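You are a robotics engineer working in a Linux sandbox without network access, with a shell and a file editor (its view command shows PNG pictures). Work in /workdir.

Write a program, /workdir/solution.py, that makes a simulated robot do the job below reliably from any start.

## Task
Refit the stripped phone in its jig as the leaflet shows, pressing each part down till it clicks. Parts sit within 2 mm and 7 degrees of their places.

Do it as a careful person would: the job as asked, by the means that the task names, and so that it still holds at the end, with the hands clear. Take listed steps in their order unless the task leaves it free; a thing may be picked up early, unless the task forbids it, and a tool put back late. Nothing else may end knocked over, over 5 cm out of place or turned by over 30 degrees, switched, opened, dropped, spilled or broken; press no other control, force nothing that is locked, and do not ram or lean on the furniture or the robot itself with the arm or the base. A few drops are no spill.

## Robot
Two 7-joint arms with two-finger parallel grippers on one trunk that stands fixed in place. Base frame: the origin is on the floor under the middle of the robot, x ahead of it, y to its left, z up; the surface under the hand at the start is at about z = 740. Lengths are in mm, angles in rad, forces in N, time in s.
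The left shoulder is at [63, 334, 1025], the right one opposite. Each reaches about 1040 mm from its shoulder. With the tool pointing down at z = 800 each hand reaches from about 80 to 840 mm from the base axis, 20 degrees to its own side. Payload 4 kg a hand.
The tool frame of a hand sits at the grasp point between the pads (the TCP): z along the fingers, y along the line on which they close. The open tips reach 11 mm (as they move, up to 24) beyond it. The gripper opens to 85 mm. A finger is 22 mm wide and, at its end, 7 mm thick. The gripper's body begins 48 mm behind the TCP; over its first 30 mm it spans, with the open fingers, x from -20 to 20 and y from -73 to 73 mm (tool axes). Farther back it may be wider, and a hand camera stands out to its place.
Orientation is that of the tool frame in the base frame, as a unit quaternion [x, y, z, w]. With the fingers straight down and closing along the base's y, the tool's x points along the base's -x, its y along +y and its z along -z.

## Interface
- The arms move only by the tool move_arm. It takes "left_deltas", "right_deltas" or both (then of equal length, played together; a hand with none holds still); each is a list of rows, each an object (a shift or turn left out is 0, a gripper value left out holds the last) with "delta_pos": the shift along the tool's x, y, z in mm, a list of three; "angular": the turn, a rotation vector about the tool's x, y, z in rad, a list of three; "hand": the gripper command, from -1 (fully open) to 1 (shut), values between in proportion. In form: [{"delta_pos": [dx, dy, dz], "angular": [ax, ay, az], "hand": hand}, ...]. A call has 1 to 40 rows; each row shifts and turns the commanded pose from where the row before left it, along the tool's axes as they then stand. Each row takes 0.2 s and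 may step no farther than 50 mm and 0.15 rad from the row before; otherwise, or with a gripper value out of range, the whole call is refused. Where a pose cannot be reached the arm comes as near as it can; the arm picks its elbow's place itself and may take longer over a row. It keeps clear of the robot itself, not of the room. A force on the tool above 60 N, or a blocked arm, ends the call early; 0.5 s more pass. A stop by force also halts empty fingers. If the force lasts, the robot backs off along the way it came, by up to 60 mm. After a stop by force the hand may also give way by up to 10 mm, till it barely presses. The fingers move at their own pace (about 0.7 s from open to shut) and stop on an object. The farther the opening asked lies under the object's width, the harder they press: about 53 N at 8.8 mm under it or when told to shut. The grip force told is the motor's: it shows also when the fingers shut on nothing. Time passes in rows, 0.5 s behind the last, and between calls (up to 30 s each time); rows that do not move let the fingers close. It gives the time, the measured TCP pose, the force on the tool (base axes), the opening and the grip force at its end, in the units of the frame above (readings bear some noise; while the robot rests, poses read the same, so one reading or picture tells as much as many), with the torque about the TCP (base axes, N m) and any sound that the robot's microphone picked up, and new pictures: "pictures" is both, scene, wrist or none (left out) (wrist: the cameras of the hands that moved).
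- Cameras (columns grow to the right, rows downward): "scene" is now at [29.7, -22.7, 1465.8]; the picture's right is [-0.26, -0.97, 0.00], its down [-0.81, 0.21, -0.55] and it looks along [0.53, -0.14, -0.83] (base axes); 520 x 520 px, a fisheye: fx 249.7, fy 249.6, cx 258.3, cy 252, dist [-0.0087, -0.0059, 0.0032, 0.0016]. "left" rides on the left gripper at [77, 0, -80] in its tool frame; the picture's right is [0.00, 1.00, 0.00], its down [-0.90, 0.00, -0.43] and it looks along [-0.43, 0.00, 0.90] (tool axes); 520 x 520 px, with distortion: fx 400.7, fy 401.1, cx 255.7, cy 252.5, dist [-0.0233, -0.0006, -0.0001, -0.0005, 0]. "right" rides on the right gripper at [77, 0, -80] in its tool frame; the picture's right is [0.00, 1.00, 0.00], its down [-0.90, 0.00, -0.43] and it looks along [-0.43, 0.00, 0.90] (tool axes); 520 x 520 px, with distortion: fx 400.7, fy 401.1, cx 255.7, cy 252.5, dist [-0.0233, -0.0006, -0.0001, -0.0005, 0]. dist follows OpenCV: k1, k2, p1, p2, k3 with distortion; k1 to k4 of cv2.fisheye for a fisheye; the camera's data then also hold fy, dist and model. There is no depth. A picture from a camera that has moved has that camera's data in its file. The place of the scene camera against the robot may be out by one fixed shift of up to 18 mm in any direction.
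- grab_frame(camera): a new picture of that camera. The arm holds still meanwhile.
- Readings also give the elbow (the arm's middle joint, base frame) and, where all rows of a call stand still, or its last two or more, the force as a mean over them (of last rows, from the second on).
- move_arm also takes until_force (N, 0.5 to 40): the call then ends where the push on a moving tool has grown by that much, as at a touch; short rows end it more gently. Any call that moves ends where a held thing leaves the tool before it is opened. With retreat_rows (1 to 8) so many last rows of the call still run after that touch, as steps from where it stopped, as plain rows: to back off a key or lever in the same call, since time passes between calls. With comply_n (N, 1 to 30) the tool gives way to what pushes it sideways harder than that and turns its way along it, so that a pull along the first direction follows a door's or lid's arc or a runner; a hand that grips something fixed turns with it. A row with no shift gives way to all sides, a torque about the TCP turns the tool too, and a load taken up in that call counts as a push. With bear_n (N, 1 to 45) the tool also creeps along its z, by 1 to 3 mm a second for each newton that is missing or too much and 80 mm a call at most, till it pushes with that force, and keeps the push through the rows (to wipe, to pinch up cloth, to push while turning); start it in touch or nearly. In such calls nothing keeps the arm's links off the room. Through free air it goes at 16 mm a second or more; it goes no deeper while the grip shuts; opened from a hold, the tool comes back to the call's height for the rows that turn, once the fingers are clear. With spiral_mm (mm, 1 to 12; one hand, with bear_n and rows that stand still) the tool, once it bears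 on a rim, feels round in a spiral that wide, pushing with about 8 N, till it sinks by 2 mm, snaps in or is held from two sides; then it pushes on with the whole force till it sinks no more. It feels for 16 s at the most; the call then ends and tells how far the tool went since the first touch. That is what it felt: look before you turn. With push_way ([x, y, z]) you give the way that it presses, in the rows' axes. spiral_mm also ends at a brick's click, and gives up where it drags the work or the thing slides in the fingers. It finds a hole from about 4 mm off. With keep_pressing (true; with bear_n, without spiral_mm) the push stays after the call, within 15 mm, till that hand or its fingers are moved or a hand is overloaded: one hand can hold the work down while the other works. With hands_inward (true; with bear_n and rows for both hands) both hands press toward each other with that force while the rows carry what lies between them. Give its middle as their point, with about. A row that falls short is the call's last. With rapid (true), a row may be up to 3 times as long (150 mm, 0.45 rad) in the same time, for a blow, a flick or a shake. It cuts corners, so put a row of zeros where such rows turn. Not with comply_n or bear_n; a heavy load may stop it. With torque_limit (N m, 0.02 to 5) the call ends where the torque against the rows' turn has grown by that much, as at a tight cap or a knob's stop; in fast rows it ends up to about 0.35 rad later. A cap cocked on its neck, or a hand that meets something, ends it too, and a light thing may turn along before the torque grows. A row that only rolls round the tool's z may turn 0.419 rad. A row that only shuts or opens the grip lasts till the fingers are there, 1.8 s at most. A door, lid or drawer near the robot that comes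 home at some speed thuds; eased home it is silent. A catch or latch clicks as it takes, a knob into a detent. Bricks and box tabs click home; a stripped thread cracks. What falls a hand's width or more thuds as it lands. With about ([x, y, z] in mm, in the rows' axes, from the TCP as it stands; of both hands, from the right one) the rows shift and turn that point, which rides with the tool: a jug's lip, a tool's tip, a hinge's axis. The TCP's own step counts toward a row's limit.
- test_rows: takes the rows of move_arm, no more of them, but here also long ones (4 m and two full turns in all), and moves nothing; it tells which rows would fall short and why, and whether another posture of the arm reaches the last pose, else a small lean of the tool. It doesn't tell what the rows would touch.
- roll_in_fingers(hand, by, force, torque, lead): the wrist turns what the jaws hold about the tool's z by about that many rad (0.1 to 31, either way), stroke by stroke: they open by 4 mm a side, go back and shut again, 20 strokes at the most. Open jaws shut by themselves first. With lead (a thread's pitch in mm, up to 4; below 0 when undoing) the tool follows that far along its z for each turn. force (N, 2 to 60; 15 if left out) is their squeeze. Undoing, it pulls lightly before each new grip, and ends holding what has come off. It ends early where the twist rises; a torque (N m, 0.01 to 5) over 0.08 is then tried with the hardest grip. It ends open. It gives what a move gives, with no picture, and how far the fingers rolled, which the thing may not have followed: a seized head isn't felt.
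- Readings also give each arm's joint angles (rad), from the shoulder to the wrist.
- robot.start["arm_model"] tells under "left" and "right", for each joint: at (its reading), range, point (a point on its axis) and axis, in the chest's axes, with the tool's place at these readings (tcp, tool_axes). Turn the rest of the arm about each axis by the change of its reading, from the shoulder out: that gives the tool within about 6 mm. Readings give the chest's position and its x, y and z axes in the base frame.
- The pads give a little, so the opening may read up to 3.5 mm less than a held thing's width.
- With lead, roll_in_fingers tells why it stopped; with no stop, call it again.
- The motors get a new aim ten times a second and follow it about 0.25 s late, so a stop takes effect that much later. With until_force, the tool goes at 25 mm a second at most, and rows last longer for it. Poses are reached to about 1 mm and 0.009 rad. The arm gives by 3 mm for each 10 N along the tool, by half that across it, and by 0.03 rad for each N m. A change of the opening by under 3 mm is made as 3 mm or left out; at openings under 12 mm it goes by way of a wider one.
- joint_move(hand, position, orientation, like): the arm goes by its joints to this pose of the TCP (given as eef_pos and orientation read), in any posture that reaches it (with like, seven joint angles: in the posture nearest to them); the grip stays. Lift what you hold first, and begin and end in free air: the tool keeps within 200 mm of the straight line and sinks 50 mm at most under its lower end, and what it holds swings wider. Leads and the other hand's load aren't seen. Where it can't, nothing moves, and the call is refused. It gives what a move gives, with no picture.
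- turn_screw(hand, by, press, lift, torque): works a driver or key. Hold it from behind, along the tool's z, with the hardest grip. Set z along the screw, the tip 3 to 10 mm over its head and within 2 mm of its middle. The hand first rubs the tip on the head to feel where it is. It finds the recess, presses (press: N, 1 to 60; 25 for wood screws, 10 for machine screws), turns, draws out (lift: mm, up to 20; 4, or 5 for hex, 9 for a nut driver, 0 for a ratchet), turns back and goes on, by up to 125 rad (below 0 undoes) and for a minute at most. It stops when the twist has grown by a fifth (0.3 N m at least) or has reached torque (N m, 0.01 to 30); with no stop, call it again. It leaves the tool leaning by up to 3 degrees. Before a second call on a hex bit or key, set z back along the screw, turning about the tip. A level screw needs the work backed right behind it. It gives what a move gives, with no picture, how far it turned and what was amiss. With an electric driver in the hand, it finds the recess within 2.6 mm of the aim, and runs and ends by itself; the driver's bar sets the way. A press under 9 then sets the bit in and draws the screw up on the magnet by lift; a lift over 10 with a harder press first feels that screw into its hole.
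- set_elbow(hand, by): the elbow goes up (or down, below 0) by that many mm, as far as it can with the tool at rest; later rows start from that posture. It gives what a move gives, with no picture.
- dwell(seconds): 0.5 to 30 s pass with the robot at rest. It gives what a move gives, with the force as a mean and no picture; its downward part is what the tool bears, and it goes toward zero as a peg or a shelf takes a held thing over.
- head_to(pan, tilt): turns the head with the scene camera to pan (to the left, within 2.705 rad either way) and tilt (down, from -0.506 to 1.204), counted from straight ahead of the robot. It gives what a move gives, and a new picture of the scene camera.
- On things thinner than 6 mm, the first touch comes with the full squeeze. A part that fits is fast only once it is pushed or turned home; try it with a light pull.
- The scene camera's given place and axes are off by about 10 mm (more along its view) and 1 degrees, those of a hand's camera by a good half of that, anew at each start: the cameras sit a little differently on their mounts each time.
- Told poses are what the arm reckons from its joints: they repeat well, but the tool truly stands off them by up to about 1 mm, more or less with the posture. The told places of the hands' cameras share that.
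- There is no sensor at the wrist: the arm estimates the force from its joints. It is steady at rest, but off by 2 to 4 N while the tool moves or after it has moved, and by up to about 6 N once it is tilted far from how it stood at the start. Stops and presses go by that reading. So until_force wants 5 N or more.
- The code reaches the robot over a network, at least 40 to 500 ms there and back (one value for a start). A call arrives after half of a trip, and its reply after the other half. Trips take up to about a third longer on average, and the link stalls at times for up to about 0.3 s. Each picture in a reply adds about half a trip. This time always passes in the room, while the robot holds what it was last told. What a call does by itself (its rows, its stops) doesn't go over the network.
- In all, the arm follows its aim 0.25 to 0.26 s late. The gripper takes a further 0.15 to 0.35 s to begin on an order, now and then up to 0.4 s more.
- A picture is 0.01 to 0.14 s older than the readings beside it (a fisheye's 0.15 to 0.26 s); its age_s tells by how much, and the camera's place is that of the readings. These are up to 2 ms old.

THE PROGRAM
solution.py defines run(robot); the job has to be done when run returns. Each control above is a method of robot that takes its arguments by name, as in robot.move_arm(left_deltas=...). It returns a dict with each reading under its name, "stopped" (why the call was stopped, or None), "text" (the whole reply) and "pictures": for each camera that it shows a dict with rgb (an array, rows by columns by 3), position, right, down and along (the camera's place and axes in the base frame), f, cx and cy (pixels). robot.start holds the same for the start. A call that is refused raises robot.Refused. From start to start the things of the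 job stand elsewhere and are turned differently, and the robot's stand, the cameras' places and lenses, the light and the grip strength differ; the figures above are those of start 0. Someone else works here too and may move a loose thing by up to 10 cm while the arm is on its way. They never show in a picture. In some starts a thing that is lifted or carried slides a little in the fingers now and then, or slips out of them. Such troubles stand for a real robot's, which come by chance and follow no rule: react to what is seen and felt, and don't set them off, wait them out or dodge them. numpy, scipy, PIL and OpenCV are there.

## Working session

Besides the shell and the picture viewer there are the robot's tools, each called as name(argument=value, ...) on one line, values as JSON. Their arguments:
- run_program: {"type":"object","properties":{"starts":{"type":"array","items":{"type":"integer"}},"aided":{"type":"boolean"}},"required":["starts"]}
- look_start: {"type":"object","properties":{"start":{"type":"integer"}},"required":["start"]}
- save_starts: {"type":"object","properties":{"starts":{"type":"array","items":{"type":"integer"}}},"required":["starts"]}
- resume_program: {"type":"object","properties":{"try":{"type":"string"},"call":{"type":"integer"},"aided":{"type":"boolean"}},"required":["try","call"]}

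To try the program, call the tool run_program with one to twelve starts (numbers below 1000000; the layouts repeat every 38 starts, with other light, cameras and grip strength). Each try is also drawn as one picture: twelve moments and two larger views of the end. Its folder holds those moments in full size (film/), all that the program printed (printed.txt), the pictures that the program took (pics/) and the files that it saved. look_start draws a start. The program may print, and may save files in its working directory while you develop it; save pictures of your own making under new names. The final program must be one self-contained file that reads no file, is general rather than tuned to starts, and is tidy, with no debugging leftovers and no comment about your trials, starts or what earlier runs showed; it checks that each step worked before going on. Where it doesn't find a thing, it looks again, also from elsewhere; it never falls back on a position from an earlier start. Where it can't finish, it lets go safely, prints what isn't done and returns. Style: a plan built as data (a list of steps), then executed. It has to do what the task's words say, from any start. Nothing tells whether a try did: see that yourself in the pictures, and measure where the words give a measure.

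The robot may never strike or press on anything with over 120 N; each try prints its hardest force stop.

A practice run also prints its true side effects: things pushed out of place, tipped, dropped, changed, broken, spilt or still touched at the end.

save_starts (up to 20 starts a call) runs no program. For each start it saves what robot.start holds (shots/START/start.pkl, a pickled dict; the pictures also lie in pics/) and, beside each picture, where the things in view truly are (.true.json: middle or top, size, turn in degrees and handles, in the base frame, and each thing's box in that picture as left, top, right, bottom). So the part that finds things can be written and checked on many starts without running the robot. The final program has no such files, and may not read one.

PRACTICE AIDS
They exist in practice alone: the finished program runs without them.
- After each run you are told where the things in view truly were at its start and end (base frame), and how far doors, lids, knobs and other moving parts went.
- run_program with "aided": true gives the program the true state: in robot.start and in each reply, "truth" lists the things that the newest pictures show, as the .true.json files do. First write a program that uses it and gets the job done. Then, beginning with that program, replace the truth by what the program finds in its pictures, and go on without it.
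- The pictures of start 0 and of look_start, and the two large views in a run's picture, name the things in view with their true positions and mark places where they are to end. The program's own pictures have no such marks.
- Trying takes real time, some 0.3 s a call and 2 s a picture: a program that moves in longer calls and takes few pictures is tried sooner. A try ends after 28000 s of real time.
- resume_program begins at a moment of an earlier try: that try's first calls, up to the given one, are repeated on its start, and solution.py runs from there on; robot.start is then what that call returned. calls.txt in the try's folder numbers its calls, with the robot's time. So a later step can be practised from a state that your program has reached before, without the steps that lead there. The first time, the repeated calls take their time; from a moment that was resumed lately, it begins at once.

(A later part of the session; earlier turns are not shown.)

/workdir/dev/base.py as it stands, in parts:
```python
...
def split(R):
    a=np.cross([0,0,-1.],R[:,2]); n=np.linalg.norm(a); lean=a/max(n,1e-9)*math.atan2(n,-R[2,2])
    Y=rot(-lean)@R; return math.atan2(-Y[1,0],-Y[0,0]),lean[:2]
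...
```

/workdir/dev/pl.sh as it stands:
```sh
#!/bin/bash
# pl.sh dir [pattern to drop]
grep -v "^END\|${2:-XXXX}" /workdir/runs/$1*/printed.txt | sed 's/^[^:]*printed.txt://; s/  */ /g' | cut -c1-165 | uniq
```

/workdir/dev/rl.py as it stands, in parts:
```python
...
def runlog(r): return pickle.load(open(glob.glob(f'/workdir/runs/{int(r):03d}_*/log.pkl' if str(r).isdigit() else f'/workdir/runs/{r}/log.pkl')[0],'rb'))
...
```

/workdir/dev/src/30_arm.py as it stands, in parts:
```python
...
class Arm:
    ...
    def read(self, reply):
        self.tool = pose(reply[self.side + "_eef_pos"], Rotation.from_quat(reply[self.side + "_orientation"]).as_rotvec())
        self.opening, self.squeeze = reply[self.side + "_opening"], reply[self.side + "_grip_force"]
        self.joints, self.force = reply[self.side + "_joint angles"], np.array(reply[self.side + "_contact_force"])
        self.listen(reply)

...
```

```bash
cd /workdir; dev/pl.sh 035_start210 "bear F" | awk '/battery: clicked/{f=1} f' | head -50; cat dev/v_log.py dev/rl.py
```

```text
battery: clicked home
[816] choose ribbon seat right cost 2.06 open 21 w 11.8 put -0.1 lean 0.10 at [ 611.3 -130.9 778.5] yaw 1.41
[822] measure ribbon 0.75 (604.7,-174.9,751.3 y80.9 t0) true(605,-175,752 y-99 t0) 
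[822] choose ribbon seat right cost 1.35 open 21 w 11.8 put -0.1 lean 0.10 at [ 611.8 -130.4 778.6] yaw 1.41
[822] MAKE ribbon seat
[827] grip 7.8 -> 11.9 16.6N z 778.3
[829] move_arm [] stopped in row 7 (right hand): the held thing left the tool; the commanded pose is now the measured one
ribbon: the right arm: stopped in row 7 (right hand): the held thing left the tool; the commanded pose is now the measured one
[831] after true(605,-75,745 y-96 t11) (606.7,-33.8,767.9 y-93.0 t0)
[831] choose ribbon seat right cost 1.20 open 21 w 11.8 put -0.1 lean 0.10 at [609.2 14.3 793.9] yaw 1.52
[837] measure ribbon 0.42 (606.0,-72.9,749.6 y84.4 t25) true(605,-75,745 y-96 t11) 
[837] choose ribbon aside right cost 6.17 open 21 w 11.8 put 0.2 lean 0.25 at [606. -30.8 792.4] yaw 1.42
[841] measure ribbon 0.78 (605.4,-74.5,752.8 y84.8 t13) true(605,-75,745 y-96 t11) 
[841] choose ribbon drag right cost 7.00 open 35 by [ 65. -38.] lean 0.00 at [ 601.7 -118. 789.3] yaw 1.57
[841] MAKE ribbon drag
[847] feel F6 False miss [0.35 0.54 0.87] z 776.2
ribbon: the fingers do not touch down where they should
[848] after true(605,-75,745 y-96 t11) (605.6,-74.3,751.7 y84.8 t13)
[848] choose ribbon drag right cost 8.34 open 35 by [ 65. -38.] lean 0.00 at [ 601.7 -118. 789.3] yaw 2.09
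[854] measure ribbon 0.75 (605.5,-73.9,754.1 y84.1 t12) true(605,-75,745 y-96 t11) 
Traceback (most recent call last):
 File "solution.py", line 1266, in slides
 tool = pose(-2 * way) @ next(tool for tool in behind if own.lift(carry(tool, skin)) < 0)
 ~~~~^^^^^^^^^^^^^^^^^^^^^^^^^^^^^^^^^^^^^^^^^^^^^^^^^^^^^^^^^^^^
StopIteration

The above exception was the direct cause of the following exception:

Traceback (most recent call last):
 File "solution.py", line 1888, in run
 G['g'],G['modes']=_plan(robot); print(G['modes']); _run2(robot)
 ~~~~~^^^^^^^
 File "solution.py", line 1849, in run
 try: _run(Spy(robot))
 ~~~~^^^^^^^^^^^^
 File "solution.py", line 1753, in run
 fitter.fit(step)
 ~~~~~~~~~~^^^^^^
 File "solution.py", line 1880, in _f
 try: _fit(f,step)
 ~~~~^^^^^^^^
 File "solution.py", line 1571, in fit
 self.advance(step)
 ~~~~~~~~~~~~^^^^^^
 File "solution.py", line 1543, in advance
 looked, move = move, self.choose(step)
exec(open('/workdir/dev/rl.py').read())
# v_log.py RUN n1 n2 ...: pictures of the log entries nearest to these call numbers, cropped round the part
L=runlog(sys.argv[1]); ims=[]
for a in sys.argv[2:]:
    e=min(L,key=lambda e:abs(e['n']-int(a))); b=bench(e); sh=STEP[e['name']].shape
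    for p in pics(e)[-2:]:
        c=b.loose[sh][:3,3] if e['kind']=='observe' else (p.frame@p.camera.fingers@e['held'])[:3,3]
        u,v=p.pixels(carry(inverse(p.frame),c)); H=int(os.environ.get('H',90))
        im=cv2.getRectSubPix(p.data['rgb'],(2*H,2*H),(float(u),float(v))); im=cv2.resize(im,(320,320),interpolation=cv2.INTER_CUBIC)
        ims.append(label(im,f"{e['n']} {e['kind']} {e['name']}"))
mont(ims,min(4,len(ims)),'/tmp/a.png')
exec(open('/workdir/dev/lib.py').read())
import time,os
STEP={s.name:s for s in PLAN}
TRUE={'small camera':'small camera','large camera':'large camera','buzzer':'buzzer motor','earpiece':'earpiece','main board':'main board','camera clamp':'camera clamp','speaker':'speaker box','charging board':'charging board','battery':'flat battery pack','ribbon':'ribbon link','plug guard':'plug guard'}
def runlog(r): return pickle.load(open(glob.glob(f'/workdir/runs/{int(r):03d}_*/log.pkl' if str(r).isdigit() else f'/workdir/runs/{r}/log.pkl')[0],'rb'))
def pics(e):
    out=[];cams={}
    for d,o,g,dr,op in e['pics']:
        c=Camera(); c.offset,c.gain,c.drifts=o,g,dr; out.append(Picture(d,c,op))
    return out
def bench(e):
    s=e['state']; b=Bench(s['phone']); b.table=s['table']; b.loose={STEP[k].shape:v for k,v in s['loose'].items()}; b.fitted=[STEP[k] for k in s['fitted']]; b.stands={globals()[k]:v for k,v in s['stands'].items()}; b.room=Boxes([(0,-900,b.table),(1200,900,1000)]); b.leads={st.shape:[] for st in PLAN}; return b
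def tpose(t): return flat(*t['centre'][:2],t['foot_top_z'][0],math.radians(t['yaw']))
def P(p): return f"({p[0,3]:.1f},{p[1,3]:.1f},{p[2,3]:.1f} y{math.degrees(yaw_of(p)):.1f} t{math.degrees(tilt_of(p)):.0f})"
def label(im,t): im=im.copy(); cv2.putText(im,t,(2,12),0,.45,(255,255,0)); return im
def show(ch): return np.clip(ch.rgb,0,255).astype(np.uint8).transpose(1,0,2)[::-1,::-1].copy()
```

```bash
cd /workdir; H=170 python3 dev/v_log.py 035_start211 538 541 546 562 578 589 598 646; ls runs/035_start211/film
```

```text
00_0s.png
01_52s.png
02_90s.png
03_192s.png
04_272s.png
05_432s.png
06_593s.png
07_858s.png
08_1008s.png
09_1243s.png
10_1459s.png
11_1781s.png
```

View /tmp/a.png

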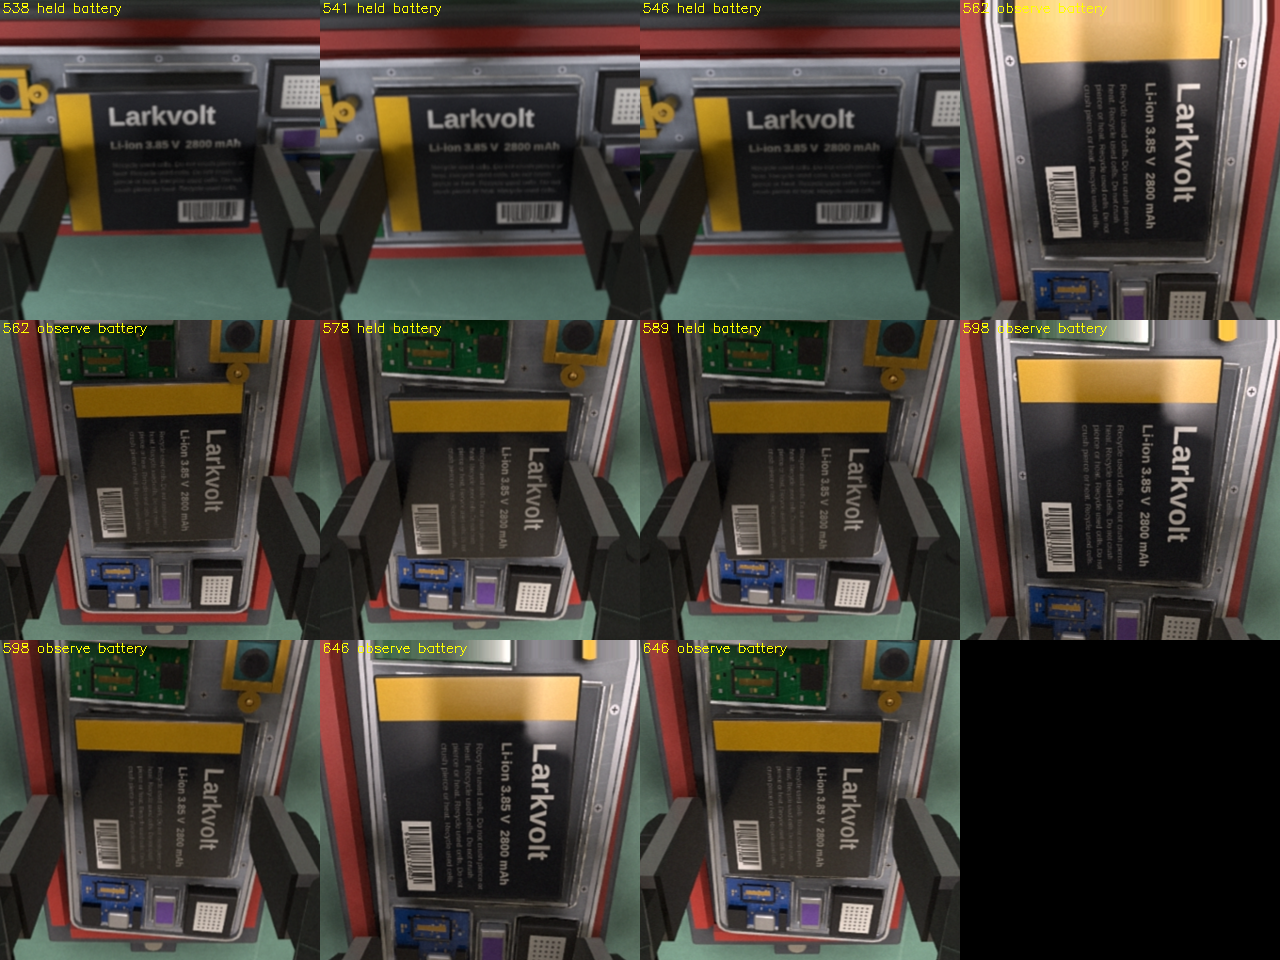

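View /workdir/runs/035_start211/film.png

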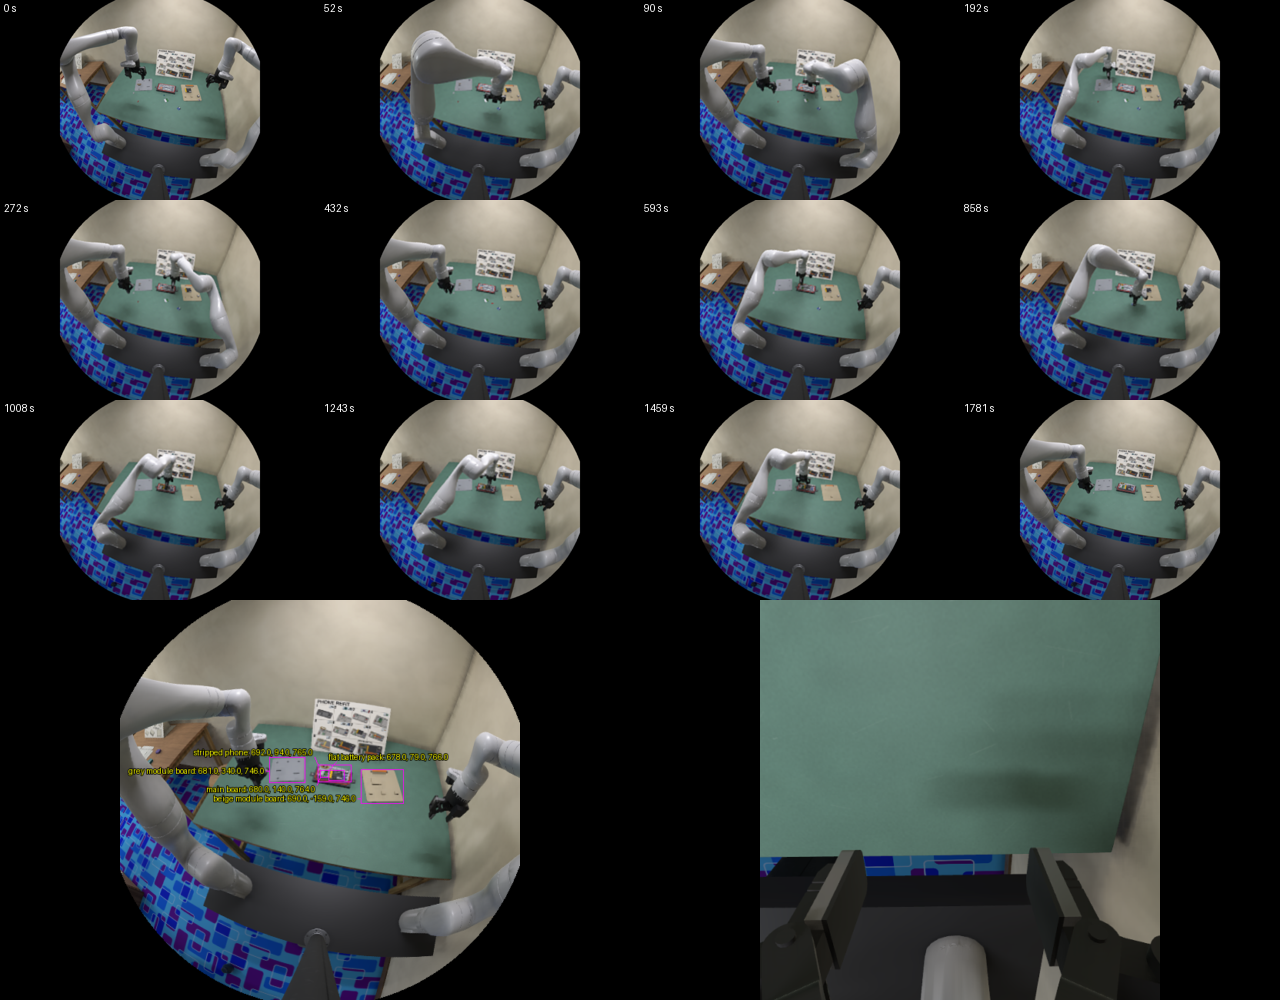

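```bash
cd /workdir; dev/pl.sh 035_start211 "bear F" | awk '/^\[794\]/{f=1} f' | grep -v choose | head -60; sed -n 1,138p dev/src/15_models.py | grep -n -A22 "^PHONE\|^JIG\|^BATTERY\|^RIBBON" | cut -c1-170 | head -80
```

```text
[794] after true(684,86,762 y-89 t2) (681.7,85.5,761.6 y-90.6 t0)
[802] measure battery 0.53 (683.7,85.2,762.2 y-90.0 t0) true(684,86,762 y-89 t2) rel(1.06,5.12,1.83 y-0.8 t0.0)
[806] measure battery 0.54 (684.7,86.0,762.7 y-89.0 t0) true(684,86,762 y-89 t2) rel(-0.49,4.87,2.51 y0.9 t0.0)
[806] MAKE battery push
[812] feel F6 True miss [ 0.42 -0.45 13.42] z 790.5
[813] feel F15 False miss [-0.16 0.32 0.39] z 793.6
[815] after true(683,86,762 y-90 t1) (674.8,88.8,762.7 y-89.0 t0)
[821] measure battery 0.63 (683.3,86.2,761.7 y-89.4 t0) true(683,86,762 y-90 t1) rel(-0.76,3.24,0.76 y0.5 t0.0)
[828] measure battery 0.63 (683.4,86.2,761.8 y-89.4 t0) true(683,86,762 y-90 t1) rel(-1.00,3.60,1.79 y0.4 t0.0)
[828] MAKE battery seat
[836] feel F6 True miss [ 0.09 -0.39 8.75] z 780.0
[840] grip 59.3 -> 64.0 21.9N z 782.6
[843] held 0.68 shift [0.27 0.62 0.01] turn [-0.2 3. 0.6] phone (680.1,94.1,760.5 y-89.6 t0) true(679,85,773 y-90 t1) misfit 0.81
[845] feel F6 True miss [ 0.55 0.04 10.57] z 783.9
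[846] held 0.67 shift [-0.34 0.07 0.02] turn [ 0.2 -0.3 -0.3] phone (680.0,93.8,760.5 y-90.0 t0) true(679,85,763 y-89 t1) misfit 0.78
[852] feel F6 True miss [ 0.27 0.31 10.44] z 783.7
[853] held 0.64 shift [ 0.23 -0.06 -0. ] turn [-0.4 0.5 0.1] phone (680.4,94.0,760.8 y-90.1 t0) true(680,85,763 y-90 t1) misfit 0.34
[859] feel F6 True miss [ 0.62 -0.13 10.22] z 783.8
[860] held 0.65 shift [-0.03 0. 0.01] turn [-0.1 0.1 -0.1] phone (680.3,93.7,760.5 y-90.3 t0) true(680,85,763 y-90 t1) misfit 1.04
[864] feel F6 True miss [ 0.29 0.37 10.44] z 783.8
[865] held 0.65 shift [-0.31 0.01 0.02] turn [-0.2 -0.8 -0.2] phone (680.6,93.6,760.5 y-90.4 t0) true(680,85,763 y-90 t1) misfit 0.43
[868] after true(679,86,762 y-90 t1) (680.2,85.0,763.0 y-90.1 t1)
[874] measure battery 0.72 (679.2,85.3,761.8 y-90.0 t0) true(679,86,762 y-90 t1) rel(-0.69,-1.30,1.34 y0.3 t0.0)
[874] MAKE battery press
[882] feel F8 True miss [ 0.2 0.15 10.6 ] z 791.4
[895] feel F8 True miss [ 0.61 -0.05 10.3 ] z 791.1
[902] move_arm [] stopped in row 4 (left hand): the arm was blocked; the commanded pose is now the measured one
[908] feel F8 True miss [ 0.29 0.25 10.7 ] z 791.5
battery: it does not click
[917] after true(679,86,762 y-90 t1) (679.2,85.3,761.8 y-90.0 t0)
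[923] measure battery 0.72 (679.1,85.5,761.7 y-90.2 t0) true(679,86,762 y-90 t1) rel(-0.84,-1.38,1.23 y0.2 t0.0)
[923] MAKE battery seat
[929] feel F6 True miss [ 0.78 -0.5 7.53] z 781.2
[932] grip 49.6 -> 54.1 20.1N z 783.9
[935] held 0.58 shift [0.09 0.22 0. ] turn [-0.6 0.1 0.1] phone (680.6,93.6,760.5 y-90.4 t0) true(680,84,774 y-90 t1) misfit 0.29
[937] feel F6 True miss [ 0.3 -0.51 10.08] z 785.2
[938] held 0.61 shift [-0.13 -0.06 0.01] turn [-0.9 -0.5 -0.2] phone (680.6,93.6,760.5 y-90.4 t0) true(680,84,763 y-90 t1) misfit 0.79
[940] feel F6 True miss [-0.4 0.75 9.18] z 784.3
[941] held 0.62 shift [ 0.26 -0.07 0.01] turn [ 0.1 0.8 -0.1] phone (680.6,93.6,760.5 y-90.4 t0) true(680,85,763 y-90 t0) misfit 1.23
[943] feel F6 True miss [ 0.35 -0.3 9.88] z 785.0
[944] held 0.65 shift [ 0.04 -0.02 0. ] turn [ 0.1 0.1 -0. ] phone (680.6,93.6,760.5 y-90.4 t0) true(681,84,763 y-91 t1) misfit 0.53
[948] feel F6 True miss [0.67 0.08 9.67] z 784.8
[949] held 0.63 shift [-0.33 0.09 0. ] turn [-0.3 -1.1 0.1] phone (680.6,93.6,760.5 y-90.4 t0) true(681,84,763 y-91 t1) misfit 0.95
[952] after true(680,84,762 y-91 t3) (681.3,84.4,763.2 y-90.6 t1)
[958] measure battery 0.68 (680.4,84.3,762.7 y-90.9 t0) true(680,84,762 y-91 t3) rel(0.33,-0.05,2.22 y-0.6 t0.0)
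[958] MAKE battery press
[965] feel F8 True miss [ 0.4 0.25 11.4 ] z 792.2
[978] feel F8 True miss [ 0.61 -0.25 11.3 ] z 792.1
[993] feel F8 True miss [-0.41 -0.05 11.1 ] z 791.9
battery: it does not click
[1002] after true(680,84,762 y-91 t3) (680.4,84.3,762.7 y-90.9 t0)
[1008] measure battery 0.64 (680.7,83.6,761.8 y-91.6 t0) true(680,84,762 y-91 t3) rel(1.04,0.24,1.37 y-1.2 t0.0)
[1014] measure battery 0.66 (680.7,83.9,762.7 y-91.1 t0) true(680,84,762 y-91 t3) rel(0.73,0.24,2.25 y-0.7 t0.0)
[1014] MAKE battery push
[1021] feel F6 True miss [ 0.27 0.08 11.6 ] z 787.6
[1022] feel F15 False miss [0.47 5.28 0.1 ] z 787.7
[1024] after true(680,77,762 y-90 t10) (681.0,79.2,762.7 y-91.1 t0)
GAVE UP the battery could not be fitted
Stopped: the battery could not be fitted. Not fitted: battery, ribbon, plug guard.
73:PHONE = Shape(
74-    block("floor", (-75, 75), (-34, 34), 0), *border("red", 80.5, 39.5, 6, -0.5),
75-    *border("silver", 76.8, 35.8, 1.2, 2.2), *border("black", 78, 37, 1.5, 2.2),
76-    block("tape", (-18, 36), (10.4, 19.6), 0), block("tape", (-18, 36), (-19.6, -10.4), 0),
77-    block("copper", (-60.8, -38.6), (-29, -1), 0), block("pink", (-57.3, -48.1), (-16.7, -7.5), 0),
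78-    *contacts(-60, 22), *contacts(-43, 22), *contacts(-70.5, -13), *contacts(60, 21.5), *contacts(60, 3), *contacts(60, -19),
79-    rounding=1.5, grounds=("mat",))
80-
81-
82-def slab(colour, length, width, z):
83-    return block(colour, span(0, length), span(0, width), z)
84-
85-
86-def socket(x, y):
87-    """The black walls round a plug's place on a board."""
88-    return ([block("black", span(x + side * 4.2, 0.7), span(y, 14), (1, 2.3)) for side in (-1, 1)]
89-            + [block("black", span(x, 7.7), span(y + side * 6.65, 0.7), (1, 2.3)) for side in (-1, 1)]
90-            + [block("gold", span(x, 1.8), span(y, 9.6), 1.3)])
91-
92-
93-def pedestals(colour, *spots):
94-    return [block(colour, span(x, length), span(y, width), (5, 12)) for x, y, length, width in spots]
95-
--
106:JIG = Shape(
107-    slab("black", 234, 24, (-20, -15.5)), slab("black", 190, 99, (-20, -4)), slab("red", 174, 92, (-4, 0)),
108-    *[block("silver", span(side * 107, 9), (-4.5, 4.5), (-16, -13)) for side in (-1, 1)],
109-    *[block("silver", (-78, 78), span(side * 36.2, 1.6), (0, 2.2)) for side in (-1, 1)],
110-    *[block("silver", span(side * 77.2, 1.6), (-37, 37), (0, 2.2)) for side in (-1, 1)],
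111-    *[block("gold", span(x, 4), span(22, 4), (0, 9)) for x in (-72.4, -32)])
112-LEAFLET_FOOT = Shape(block("paper", (-210, 210), (0, 12), (0, 1)), grounds=("mat",))
113-LEAFLET = Shape(*[block("paper", (-213, 213), (0.51 * z - 5, 200), (z, z + 6)) for z in range(0, 270, 6)])
114-
115-SMALL_CAMERA = Shape(slab("teal", 11.7, 11.7, (0, 4.8)), disc("black", 0, 0, 4.35, 5.3), symmetry=4)
116-LARGE_CAMERA = Shape(slab("silver", 14.5, 14.5, (0, 5.6)), disc("black", 0, 0, 5.35, 6.3), symmetry=4)
117-BUZZER = Shape(slab("silver", 17.8, 8.8, (0, 4.8)), slab("purple", 12.3, 6.8, 4.9), symmetry=2)
118-EARPIECE = Shape(slab("red", 6.9, 17.8, (0, 4.8)), slab("black", 3.6, 12.8, 5), rounding=1.2, symmetry=2)
119-MAIN_BOARD = Shape(
120-    slab("green", 35.8, 35.8, (0, 1)), block("silver", (-17.1, -0.3), (-17.25, 17.25), (1, 4.3)),
121-    block("black", (4.6, 12.4), (10, 17), (1, 2.4)), *socket(11.3, -4))
122-CLAMP = Shape(
123-    *[block("yellow", (-16.85, 16.85), span(side * 7.3, 2.8), (0, 5.2)) for side in (-1, 1)],
124-    *[block("yellow", span(side * 15.42, 2.86), (-5.9, 5.9), (3, 5.2)) for side in (-1, 1)],
125-    *[disc("yellow", side * 20.25, 0, 3.4, (4, 5.2)) for side in (-1, 1)], symmetry=2)
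126-SPEAKER = Shape(slab("black", 23.8, 19.8, (0, 5.4)), slab("silver", 16.2, 12.1, 5.7), rounding=1.2, symmetry=2)
127-CHARGING_BOARD = Shape(
128-    slab("blue", 26, 26, (0, 1)), block("black", (1.8, 12.7), (8.6, 12.7), (1, 4.2)),
--
130:BATTERY = Shape(
131-    slab("black", 63.3, 53.6, (0, 5)), block("yellow", (-31.4, -21.2), (-26.1, 26.1), 5),
132-    block("silver", (6.1, 28.8), (-23, -14), 5))
133:RIBBON = Shape(
134-    slab("orange", 81.4, 11.1, (4, 4.5)), *[block("black", span(side * 44.1, 6.8), (-5.9, 5.9), (0, 4.3)) for side in (-1, 1)],
135-    *[block("silver", span(side * 44.1, 6.1), (-5.45, 5.45), 4.5) for side in (-1, 1)], symmetry=2)
136-PLUG_GUARD = Shape(
137-    *[block("silver", (-5.5, 5.5), span(side * 8.85, 0.8), (0, 4.6)) for side in (-1, 1)], slab("silver", 11, 18.5, (4.6, 5.2)),
138-    *[disc("black", 0, y, 0.8, 5.2) for y in (-5, 0, 5)], symmetry=2)
```

```bash
cd /workdir; cat > dev/t_truth.py <<'E'
exec(open('/workdir/dev/rl.py').read())
# t_truth.py RUN FROM TO name...: true poses through a log
L=runlog(sys.argv[1]); a,b=int(sys.argv[2]),int(sys.argv[3])
for e in L:
    if a<=e['n']<=b:
        print(e['n'],e['kind'],' | '.join(f"{[round(v,1) for v in t['centre']]} {t['foot_top_z']} y{t['yaw']} t{t['tilt']}" for k,t in e['truth'].items() if any(k.startswith(s) for s in sys.argv[4:])))
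E
python3 dev/t_truth.py 035_start211 520 700 stripped flat
```

```text
530 observe [701.0, -126.0, 754.0] [752.0, 757.0] y-77.0 t0 | [676.0, 95.0, 762.0] [756.0, 769.0] y-90.0 t0
538 held [677.0, 86.0, 777.0] [774.0, 779.0] y-89.0 t0 | [676.0, 95.0, 762.0] [756.0, 769.0] y-90.0 t0
541 held [676.0, 87.0, 764.0] [761.0, 767.0] y-90.0 t1 | [676.0, 96.0, 762.0] [756.0, 769.0] y-90.0 t0
546 held [676.0, 87.0, 764.0] [761.0, 767.0] y-89.0 t1 | [676.0, 96.0, 762.0] [756.0, 769.0] y-90.0 t0
562 observe [675.0, 93.0, 764.0] [760.0, 767.0] y-88.0 t2 | [676.0, 96.0, 762.0] [756.0, 769.0] y-90.0 t0
575 held [676.0, 87.0, 777.0] [774.0, 781.0] y-90.0 t2 | [680.0, 94.0, 764.0] [756.0, 773.0] y-93.0 t3
578 held [677.0, 86.0, 767.0] [764.0, 770.0] y-90.0 t1 | [680.0, 94.0, 764.0] [756.0, 773.0] y-93.0 t3
583 held [676.0, 86.0, 767.0] [765.0, 770.0] y-90.0 t0 | [680.0, 94.0, 764.0] [756.0, 773.0] y-93.0 t3
586 held [676.0, 87.0, 767.0] [764.0, 770.0] y-89.0 t1 | [680.0, 94.0, 764.0] [756.0, 773.0] y-93.0 t3
589 held [678.0, 87.0, 768.0] [765.0, 771.0] y-90.0 t1 | [680.0, 94.0, 764.0] [756.0, 773.0] y-93.0 t3
598 observe [677.0, 87.0, 766.0] [762.0, 770.0] y-89.0 t3 | [680.0, 94.0, 764.0] [756.0, 773.0] y-93.0 t3
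646 observe [677.0, 87.0, 766.0] [762.0, 770.0] y-89.0 t3 | [681.0, 95.0, 764.0] [756.0, 773.0] y-92.0 t3
666 observe [674.0, 87.0, 766.0] [762.0, 769.0] y-89.0 t3 | [681.0, 95.0, 764.0] [756.0, 773.0] y-92.0 t3
672 observe [674.0, 87.0, 766.0] [762.0, 769.0] y-89.0 t3 | [681.0, 95.0, 764.0] [756.0, 773.0] y-92.0 t3
683 held [677.0, 86.0, 777.0] [774.0, 780.0] y-88.0 t1 | [681.0, 95.0, 764.0] [756.0, 773.0] y-92.0 t3
686 held [677.0, 86.0, 767.0] [765.0, 770.0] y-88.0 t0 | [681.0, 95.0, 764.0] [756.0, 773.0] y-92.0 t3
691 held [677.0, 87.0, 767.0] [764.0, 770.0] y-88.0 t1 | [681.0, 95.0, 764.0] [756.0, 773.0] y-92.0 t3
696 held [677.0, 87.0, 767.0] [764.0, 770.0] y-89.0 t1 | [681.0, 95.0, 764.0] [756.0, 773.0] y-92.0 t3
699 held [677.0, 87.0, 767.0] [764.0, 770.0] y-89.0 t1 | [681.0, 95.0, 764.0] [756.0, 773.0] y-92.0 t3
```

```bash
cd /workdir; for d in runs/034_start* runs/035_start*; do grep -B4 -A3 "^\[.*left the tool" $d/printed.txt | grep -v "^[a-z]\|choose" | sed 's/  */ /g; s/stopped in row/row/; s/(.* hand).*//; s/phone (.*t0) true/true/' | cut -c1-110 | tr '\n' '|' | sed 's/|--|/\n/g' | sed "s/^/${d##*start} /"; echo; done | grep -v "^$" | cut -c1-520
```

```text
152 [591] MAKE ribbon seat|[596] feel F6 True miss [ 0.85 -0.11 8.84] z 764.1|[600] grip 7.8 -> 12.0 28.2N z 765.2|[602] move_arm [] row 6 |[604] after true(501,40,774 y-90 t0) (607.6,34.8,764.2 y-89.8 t0)|
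153 [227] MAKE main board seat|[230] feel F6 True miss [0.03 0.01 7.01] z 762.2|[234] grip 30.5 -> 34.9 20.6N z 764.6|[236] move_arm [] row 14 |[238] after true(590,157,740 y-73 t31) (597.1,135.9,767.9 y-94.8 t0)|
155 [160] MAKE buzzer seat|[165] feel F6 True miss [-0.1 0.12 8.86] z 764.3|[169] grip 4.8 -> 8.8 42.4N z 764.8|[171] move_arm [] row 4 |[173] after true(494,-62,740 y-27 t0) (533.1,-60.8,742.4 y-41.5 t0)
155 [243] MAKE earpiece seat|[248] feel F6 True miss [ 0.17 -0.26 8.48] z 763.8|[252] grip 13.8 -> 17.9 29.2N z 765.6|[253] move_arm [] row 4 |[255] after true(539,53,740 y143 t180) (542.3,50.4,742.4 y-179.3 t0)
155 [506] measure battery 0.85 (645.1,-205.5,751.4 y-73.9 t0) true(645,-206,752 y-74 t0) |[506] MAKE battery seat|[511] grip 49.6 -> 54.0 29.9N z 773.4|[512] move_arm [] row 4 |[514] after true(645,-206,752 y-74 t0) (645.0,-205.1,754.4 y-73.7 t0)|
175 [586] measure battery 0.83 (625.7,-222.8,750.7 y-104.6 t0) true(626,-223,752 y-105 t0) |[586] MAKE battery seat|[591] grip 49.6 -> 53.9 20.2N z 773.6|[592] move_arm [] row 4 |[594] after true(625,-222,752 y-105 t0) (625.3,-222.1,754.4 y-104.8 t0)|
186 [434] measure charging board 0.59 (541.1,-329.3,740.2 y112.8 t0) true(541,-330,740 y112 t0) |[434] MAKE charging board seat|[439] feel F6 True miss [0.13 0.49 8.93] z 763.6|[446] move_arm [] row 1 |[447] grip 21.4 -> 21.1 0.0N z 768.7|[448] after true(540,-331,740 y113 t0) (541.3,-329.7,739.4 y112.8 t0)|
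190 [594] measure battery 0.70 (559.2,-42.6,750.2 y-97.4 t21) true(558,-43,740 y-97 t21) |[594] MAKE battery aside|[599] grip 59.3 -> 64.4 27.4N z 767.3|[600] move_arm [] row 5 |[602] after true(555,-42,740 y-93 t22) (560.5,-42.5,764.4 y-97.6 t0)|
194 [379] MAKE main board seat|[384] feel F6 True miss [ 0.21 -0.08 7.28] z 762.0|[388] grip 30.5 -> 35.0 18.7N z 764.6|[389] move_arm [] row 5 |[391] after true(533,-37,740 y-147 t0) (535.6,-35.8,742.7 y-141.6 t0)|
196 [703] measure battery 0.73 (563.3,-271.8,751.4 y-100.6 t0) true(563,-272,752 y-101 t0) |[703] MAKE battery aside|[712] grip 59.3 -> 63.9 25.8N z 771.3|[713] move_arm [] row 4 |[715] after true(562,-271,752 y-101 t0) (564.2,-271.8,761.1 y-100.7 t0)|GAVE UP the camera clamp could not be fitted|
197 [238] MAKE earpiece seat|[241] feel F6 True miss [ 0.02 -1.16 8.23] z 763.4|[245] grip 13.8 -> 18.0 22.4N z 765.1|[247] move_arm [] row 4 |[249] after true(507,272,740 y59 t90) (539.7,235.6,747.0 y-147.4 t0)|
207 [477] MAKE main board seat|[482] feel F6 True miss [ 0.46 -0.19 7.47] z 762.2|[486] grip 30.5 -> 34.7 26.5N z 764.9|[488] move_arm [] row 12 |[490] after true(631,87,740 y-64 t0) (637.5,57.0,758.6 y-70.2 t0)|
210 [314] MAKE main board seat|[314] TRICK drop main board|[317] feel F6 True miss [0.5 0.06 7.57] z 762.3|[321] grip 30.5 -> 35.1 17.6N z 764.5|[324] move_arm [] row 10 |[326] after true(674,162,740 y-74 t7) |[370] survey 18 pictures
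210 [822] measure ribbon 0.75 (604.7,-174.9,751.3 y80.9 t0) true(605,-175,752 y-99 t0) |[822] MAKE ribbon seat|[827] grip 7.8 -> 11.9 16.6N z 778.3|[829] move_arm [] row 7 |[831] after true(605,-75,745 y-96 t11) (606.7,-33.8,767.9 y-93.0 t0)|
211 [540] feel F6 True miss [0.4 0.11 8.77] z 782.6|[541] held 0.68 shift [0.16 0.04 0.02] turn [-0.3 1.2 0.2] true(676,87,761 y-90 t1) misfit 1.13|[545] feel F6 True miss [ 0.8 -0.29 9.12] z 782.6|[546] held 0.68 shift [ 0.01 -0.02 0.01] turn [-0.3 0.6 -0.1] true(676,87,761 y-89 t1) misfit 1.19|[551] move_arm [] row 3 |[554] after true(675,93,760 y-88 t2) (674.3,87.6,763.2 y-89.7 t3)|
```

```bash
cd /workdir; cat > dev/s_set.py <<'E'
import re,sys,glob,collections
# per set-in: misfits of each touch-down, and what came next
R=collections.defaultdict(list)
for f in sorted(glob.glob(f'/workdir/runs/{sys.argv[1]}_start*/printed.txt')):
    t=open(f).read(); parts=re.split(r'\[\d+\] MAKE ',t)[1:]
    for i,p in enumerate(parts):
        h=p.split('\n')[0]
        if h.endswith('seat') and 'TRICK' not in p:
            m=re.findall(r'misfit ([\d.]+)',p)[1:]
            if not m: continue
            n=h[:-5]; nx=parts[i+1] if i+1<len(parts) else ''
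            rel=re.findall(r'rel\(([^)]*)\)',p)
            F=re.findall(r'bear F(\d+)',nx)
            ok='clicked home' in nx and nx.startswith(n+' press')
            R[n].append('/'.join(m)+(f':{len(F)}' if ok else ':X'+f.split('start')[1][:3]+'('+nx.split('\n')[0].split()[-1]+')' if nx else ':END'))
for n,v in R.items(): print(n,' '.join(v))
E
python3 dev/s_set.py 035
```

```text
small camera 0.08:1 0.42:1 0.36:1 0.50:1 0.28:1 0.38:1 0.48:1 0.45:X207(seat) 0.76:1 0.35:1 0.54:1 0.60:1 0.51:1
large camera 0.75:1 0.92:1 0.62:1 0.81:1 0.23:1 0.28:1 0.70:2 1.01:1 0.38:1 0.38:1 0.40:1
buzzer 0.26:1 0.87:1 0.23:1 0.81:1 0.85:1 0.56:1 0.10:1 0.47:1 0.43:2 0.46:2 0.69:1 0.20:1
earpiece 0.68:1 0.20:1 0.77:1 0.98:1 0.28:1 0.70:1 0.40:1 0.32:1 0.34:1 0.54:1 0.68:1 1.27/1.31/1.04:1
main board 0.23:1 0.75:3 0.71:1 0.41:3 0.71:2 0.38:2 0.29:3 0.75:2 0.88:1 0.98:3 0.82:3 0.12:2
speaker 0.28:1 0.86:1 1.16/0.66:1 0.27:1 0.64:1 0.47:1 0.30:1 0.29:1 0.37:3 0.79:1
charging board 0.38:2 0.45:1 0.21:2 0.67:2 1.34:2 0.14:2 0.53:1 0.87:2 0.39:1 0.68:X211(aside) 0.48:1 0.27:1 0.70:2
battery 0.41:5 0.57:4 1.01:3 0.71:3 0.39:4 0.70:3 0.41:5 0.84:3 1.13/1.19:X211(seat) 1.40/0.47/0.66/1.08:X211(press) 0.85/0.51/0.09/0.67:X211(press) 0.78/0.34/1.04/0.43:X211(press) 0.79/1.23/0.53/0.95:X211(press) 0.70:3 0.40:4
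ribbon 0.31:7 0.50:1 0.67/0.91/0.44:1 0.76/0.41:X196(seat) 0.36:1 0.52:1 0.77/0.76:X205(press) 1.27/0.60:1 0.42:1
plug guard 0.67:X190(press) 0.42:X190(press) 0.34:X190(press) 0.34:X190(press) 0.55:X190(press) 0.30:X190(press) 0.84:X190(press) 0.26:1 0.48:1 0.35:1 0.54:1 0.81:1
camera clamp 0.89/0.46/0.47:1 0.27:1 4.85/0.33/0.10/0.42:X196(aside) 0.86/0.25/0.27/0.32:X196(aside) 0.42/0.72/0.19/1.04:X196(seat) 1.54/0.72:X196(press) 0.74:1 0.52:1 0.48:1 0.30:1 0.41:1 0.35/0.30/0.08:1 0.35:1 0.80:1
```

```bash
cd /workdir; for s in 190 205; do echo == $s; dev/pl.sh 035_start$s "bear F" | awk '/battery: clicked/{f=1} /GAVE|Traceback/{f=0} f' | sed 's/phone (.*t0) true/true/' | head -48; done
```

```text
== 190
battery: clicked home
[750] choose ribbon seat left cost 1.27 open 21 w 11.8 put 0 lean 0.00 at [499.9 87.6 765.7] yaw -1.57
[758] measure ribbon 0.81 (499.3,39.8,739.8 y89.8 t0) true(499,40,740 y-90 t0) 
[758] choose ribbon seat left cost 0.81 open 21 w 11.8 put 0 lean 0.00 at [499.5 87.4 765.7] yaw -1.57
[758] MAKE ribbon seat
[760] TRICK flip ribbon
[765] feel F6 True miss [-0.08 0.32 9.01] z 766.0
[769] grip 7.8 -> 12.0 25.5N z 767.0
[775] feel F6 True miss [ 0.03 -1.17 4.71] z 825.8
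[777] after true(501,39,740 y45 t109) (501.7,40.4,786.8 y44.8 t109)
[777] choose ribbon aside left cost 11.92 open 21 w 11.8 put 1.0 lean 0.65 at [485.6 24.4 850.8] yaw 0.79
[785] measure ribbon 0.05 (451.6,-5.1,745.3 y44.0 t43) true(501,39,740 y45 t109) 
[785] lead ribbon None true(501,39,740 y45 t109)
[801] survey 4 pictures
[801] lead ribbon (476.3,11.9,740.6 y45.0 t0) true(501,39,740 y45 t109) 0.61
[801] choose ribbon seat left cost 1.87 open 21 w 11.8 put 0 lean 0.00 at [509.6 45.2 765.8] yaw -2.36
[807] measure ribbon 0.51 (473.2,12.5,738.6 y44.9 t0) true(501,39,740 y45 t109) 
[807] choose ribbon seat left cost 1.06 open 21 w 11.8 put 0 lean 0.00 at [507.5 46.6 765.7] yaw -2.36
[807] MAKE ribbon seat
[812] feel F6 True miss [ 0.29 -0.14 8.37] z 764.1
[818] grip 7.8 -> 12.0 26.7N z 765.2
[821] held 0.40 shift [-0.84 0.54 -0. ] turn [-0. 0.2 -0.4] true(608,35,774 y91 t180) misfit 1.28
[823] feel F6 True miss [-0.01 -0.2 9.77] z 790.1
[824] held 0.38 shift [-0.01 0.01 0. ] turn [-0. -0. 0.] true(607,35,765 y90 t180) misfit 0.31
[827] after true(607,35,765 y90 t180) (607.4,35.6,764.0 y-90.0 t0)
[827] choose ribbon press left cost 0.01 open 21 lean 0.00 at [607.2 35.7 792. ] yaw -1.57
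[833] measure ribbon 0.46 (607.0,35.2,763.9 y-89.9 t0) true(607,35,765 y90 t180) rel(0.30,-0.21,1.82 y0.1 t0.0)
[833] choose ribbon press left cost 0.00 open 21 lean 0.00 at [607.2 35.5 791.9] yaw -1.57
[833] MAKE ribbon press
[839] feel F8 True miss [ 0.32 -0.03 7.67] z 789.6
ribbon: it does not click
[848] after true(608,35,765 y90 t180) (607.0,35.2,763.9 y-89.9 t0)
[848] choose ribbon seat left cost 1.15 open 21 w 11.8 put 0.1 lean 0.10 at [606.9 83.4 790.1] yaw -1.57
[856] measure ribbon 0.28 (608.8,35.9,764.4 y-90.1 t14) true(608,35,765 y90 t180) rel(0.07,1.51,2.44 y-0.1 t14.0)
[856] lead ribbon None true(608,35,765 y90 t180)
[882] survey 9 pictures
[882] lead ribbon (623.0,-48.1,766.6 y-178.9 t125) true(608,35,765 y90 t180) 0.53
[882] choose ribbon push right cost 24.83 open 35 by [14. 0.] lean 0.00 at [560. -47.3 785.6] yaw -3.14
[888] measure ribbon 0.23 (629.9,-39.4,758.5 y-0.2 t26) true(608,35,765 y90 t180) 
[888] lead ribbon None true(608,35,765 y90 t180)
[932] survey 18 pictures
[932] lead plug guard (502.4,-37.3,740.6 y144.9 t0) true(502,-38,740 y145 t0) 0.93 0.33
[932] lead ribbon (626.2,-34.7,757.7 y0.0 t0) true(608,35,765 y90 t180) 0.29
[932] choose ribbon push left cost 26.86 open 35 by [ -0. -14.] lean 0.10 at [569.6 -18.7 783.9] yaw 0.00
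[938] measure ribbon 0.14 (581.5,1.5,761.4 y95.6 t0) true(608,35,765 y90 t180) 
[938] lead ribbon None true(608,35,765 y90 t180)
[982] survey 18 pictures
[982] lead plug guard (502.7,-37.2,740.6 y145.0 t0) true(502,-38,740 y145 t0) 0.92
== 205
battery: clicked home
[671] choose ribbon seat right cost 3.59 open 21 w 11.8 put 0.2 lean 0.20 at [ 786.2 -346.9 778.9] yaw -1.74
[677] measure ribbon 0.79 (778.2,-392.3,751.1 y80.2 t0) true(779,-392,752 y-100 t0) 
[677] choose ribbon seat right cost 2.75 open 21 w 11.8 put 0.2 lean 0.20 at [ 786.1 -346.4 778.9] yaw -1.74
[677] MAKE ribbon seat
[679] TRICK flip ribbon
[686] grip 7.8 -> 11.9 17.8N z 779.1
[690] feel F6 False miss [-0.27 0.17 -0.47] z 768.8
[693] after true(479,32,740 y135 t180) (511.1,-1.2,788.4 y135.2 t109)
[693] choose ribbon aside right cost 11.92 open 21 w 11.8 put 1.0 lean 0.65 at [495. 14.8 852.3] yaw -0.79
[705] measure ribbon -0.19 (510.1,0.2,787.2 y135.0 t107) true(479,32,740 y135 t180) 
[705] lead ribbon None true(479,32,740 y135 t180)
[721] survey 4 pictures
[721] lead ribbon (477.1,30.0,740.1 y135.0 t0) true(479,32,740 y135 t180) 0.52
[721] choose ribbon seat right cost 2.39 open 21 w 11.8 put 0 lean 0.00 at [443.8 63.3 765.3] yaw -0.78
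[727] measure ribbon 0.59 (478.1,31.6,739.3 y135.1 t0) true(479,32,740 y135 t180) 
[727] choose ribbon seat right cost 1.58 open 21 w 11.8 put 0 lean 0.00 at [444.4 65.1 765.2] yaw -0.78
[727] MAKE ribbon seat
[732] feel F6 True miss [0.39 0.06 9.04] z 764.2
[736] grip 7.8 -> 11.9 17.7N z 765.5
[739] held 0.44 shift [-0.16 -0.14 -0. ] turn [ 0. 0. -0.2] true(707,-114,774 y90 t180) misfit 0.91
[747] feel F6 True miss [-0.1 0.67 9.24] z 789.3
[748] held 0.34 shift [0.19 0. 0. ] turn [-0. -0.1 0. ] true(706,-114,764 y89 t174) misfit 0.77
[750] feel F6 True miss [-0.13 -0.03 9.39] z 789.3
[751] held 0.32 shift [-0.03 -0. -0. ] turn [-0. -0. 0.] true(707,-115,764 y89 t174) misfit 0.76
[754] after true(707,-116,765 y90 t180) (706.1,-114.3,764.3 y-90.3 t0)
[754] choose ribbon press right cost 0.33 open 21 lean 0.00 at [ 706.7 -114.3 791.5] yaw -1.57
[762] measure ribbon 0.45 (707.0,-115.2,762.1 y-90.3 t0) true(707,-116,765 y90 t180) rel(0.56,0.28,0.29 y-0.1 t0.0)
[762] choose ribbon press right cost 0.33 open 21 lean 0.00 at [ 706.7 -114.6 791.7] yaw -1.57
[762] MAKE ribbon press
[768] feel F8 True miss [0.07 0.32 7.82] z 789.5
[775] move_arm [] stopped in row 4 (right hand): the arm was blocked (hand on something outside); the commanded pose is now the measured one
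ribbon: it does not click
[777] after true(709,-115,765 y90 t180) (707.0,-115.2,762.1 y-90.3 t0)
[777] choose ribbon seat right cost 2.50 open 21 w 11.8 put 0.1 lean 0.10 at [707.2 -70.1 788.7] yaw -1.58
[783] measure ribbon 0.35 (707.9,-116.8,761.1 y-90.1 t0) true(709,-115,765 y90 t180) rel(2.33,1.30,-0.77 y-0.0 t0.0)
[783] lead ribbon None true(709,-115,765 y90 t180)
[799] survey 4 pictures
[799] lead ribbon (718.3,-23.9,766.7 y-179.9 t90) true(709,-115,765 y90 t180) 0.39 0.35
[799] choose ribbon push right cost 25.59 open 35 by [14. 0.] lean 0.20 at [650.4 -23.8 787.8] yaw -3.14
[805] measure ribbon 0.15 (684.4,-59.0,757.9 y84.9 t0) true(709,-115,765 y90 t180) 
[805] lead ribbon (699.4,-129.4,778.2 y-84.6 t103) true(709,-115,765 y90 t180) 0.35
```

```bash
cd /workdir; for s in 204 220; do echo == $s; dev/pl.sh 035_start$s "bear F" | awk '/battery: clicked/{f=1} /GAVE|Traceback/{f=0} f' | sed 's/phone (.*t0) true/true/' | head -48; done
```

```text
== 204
battery: clicked home
[786] choose ribbon seat right cost 1.75 open 21 w 11.8 put 0 lean 0.00 at [ 615.6 -197.5 777.8] yaw -1.51
[794] measure ribbon 0.72 (618.7,-245.3,751.2 y93.4 t0) true(619,-244,752 y-87 t0) 
[794] choose ribbon seat right cost 0.90 open 21 w 11.8 put 0 lean 0.00 at [ 615.9 -197.4 777.8] yaw -1.51
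[794] MAKE ribbon seat
[794] TRICK flip ribbon
[801] grip 7.8 -> 11.9 19.3N z 779.0
[807] feel F6 True miss [0.11 0.19 3.44] z 824.6
[809] after true(473,27,740 y135 t180) (501.6,-1.3,785.4 y-45.2 t109)
[809] choose ribbon aside right cost 11.84 open 21 w 11.8 put 1.0 lean 0.65 at [485.6 14.7 849.5] yaw -0.78
ribbon: there is no free way
== 220
battery: clicked home
[534] choose ribbon seat right cost 2.42 open 21 w 11.8 put 0 lean 0.00 at [ 723.1 -215.2 777.3] yaw -1.30
[540] measure ribbon 0.75 (735.8,-260.6,751.7 y105.5 t0) true(735,-261,752 y-75 t0) 
[540] choose ribbon seat right cost 1.65 open 21 w 11.8 put 0 lean 0.00 at [ 723.2 -214.9 777.3] yaw -1.30
[540] MAKE ribbon seat
[540] TRICK flip ribbon
[547] grip 7.8 -> 12.1 24.6N z 779.0
[551] feel F6 False miss [0.45 0.25 0.6 ] z 770.0
[554] after true(458,32,740 y-45 t133) (482.0,8.5,788.6 y135.2 t109)
[554] choose ribbon aside right cost 11.80 open 21 w 11.8 put 1.0 lean 0.65 at [466.1 24.4 852.7] yaw -0.79
ribbon: there is no free way
```

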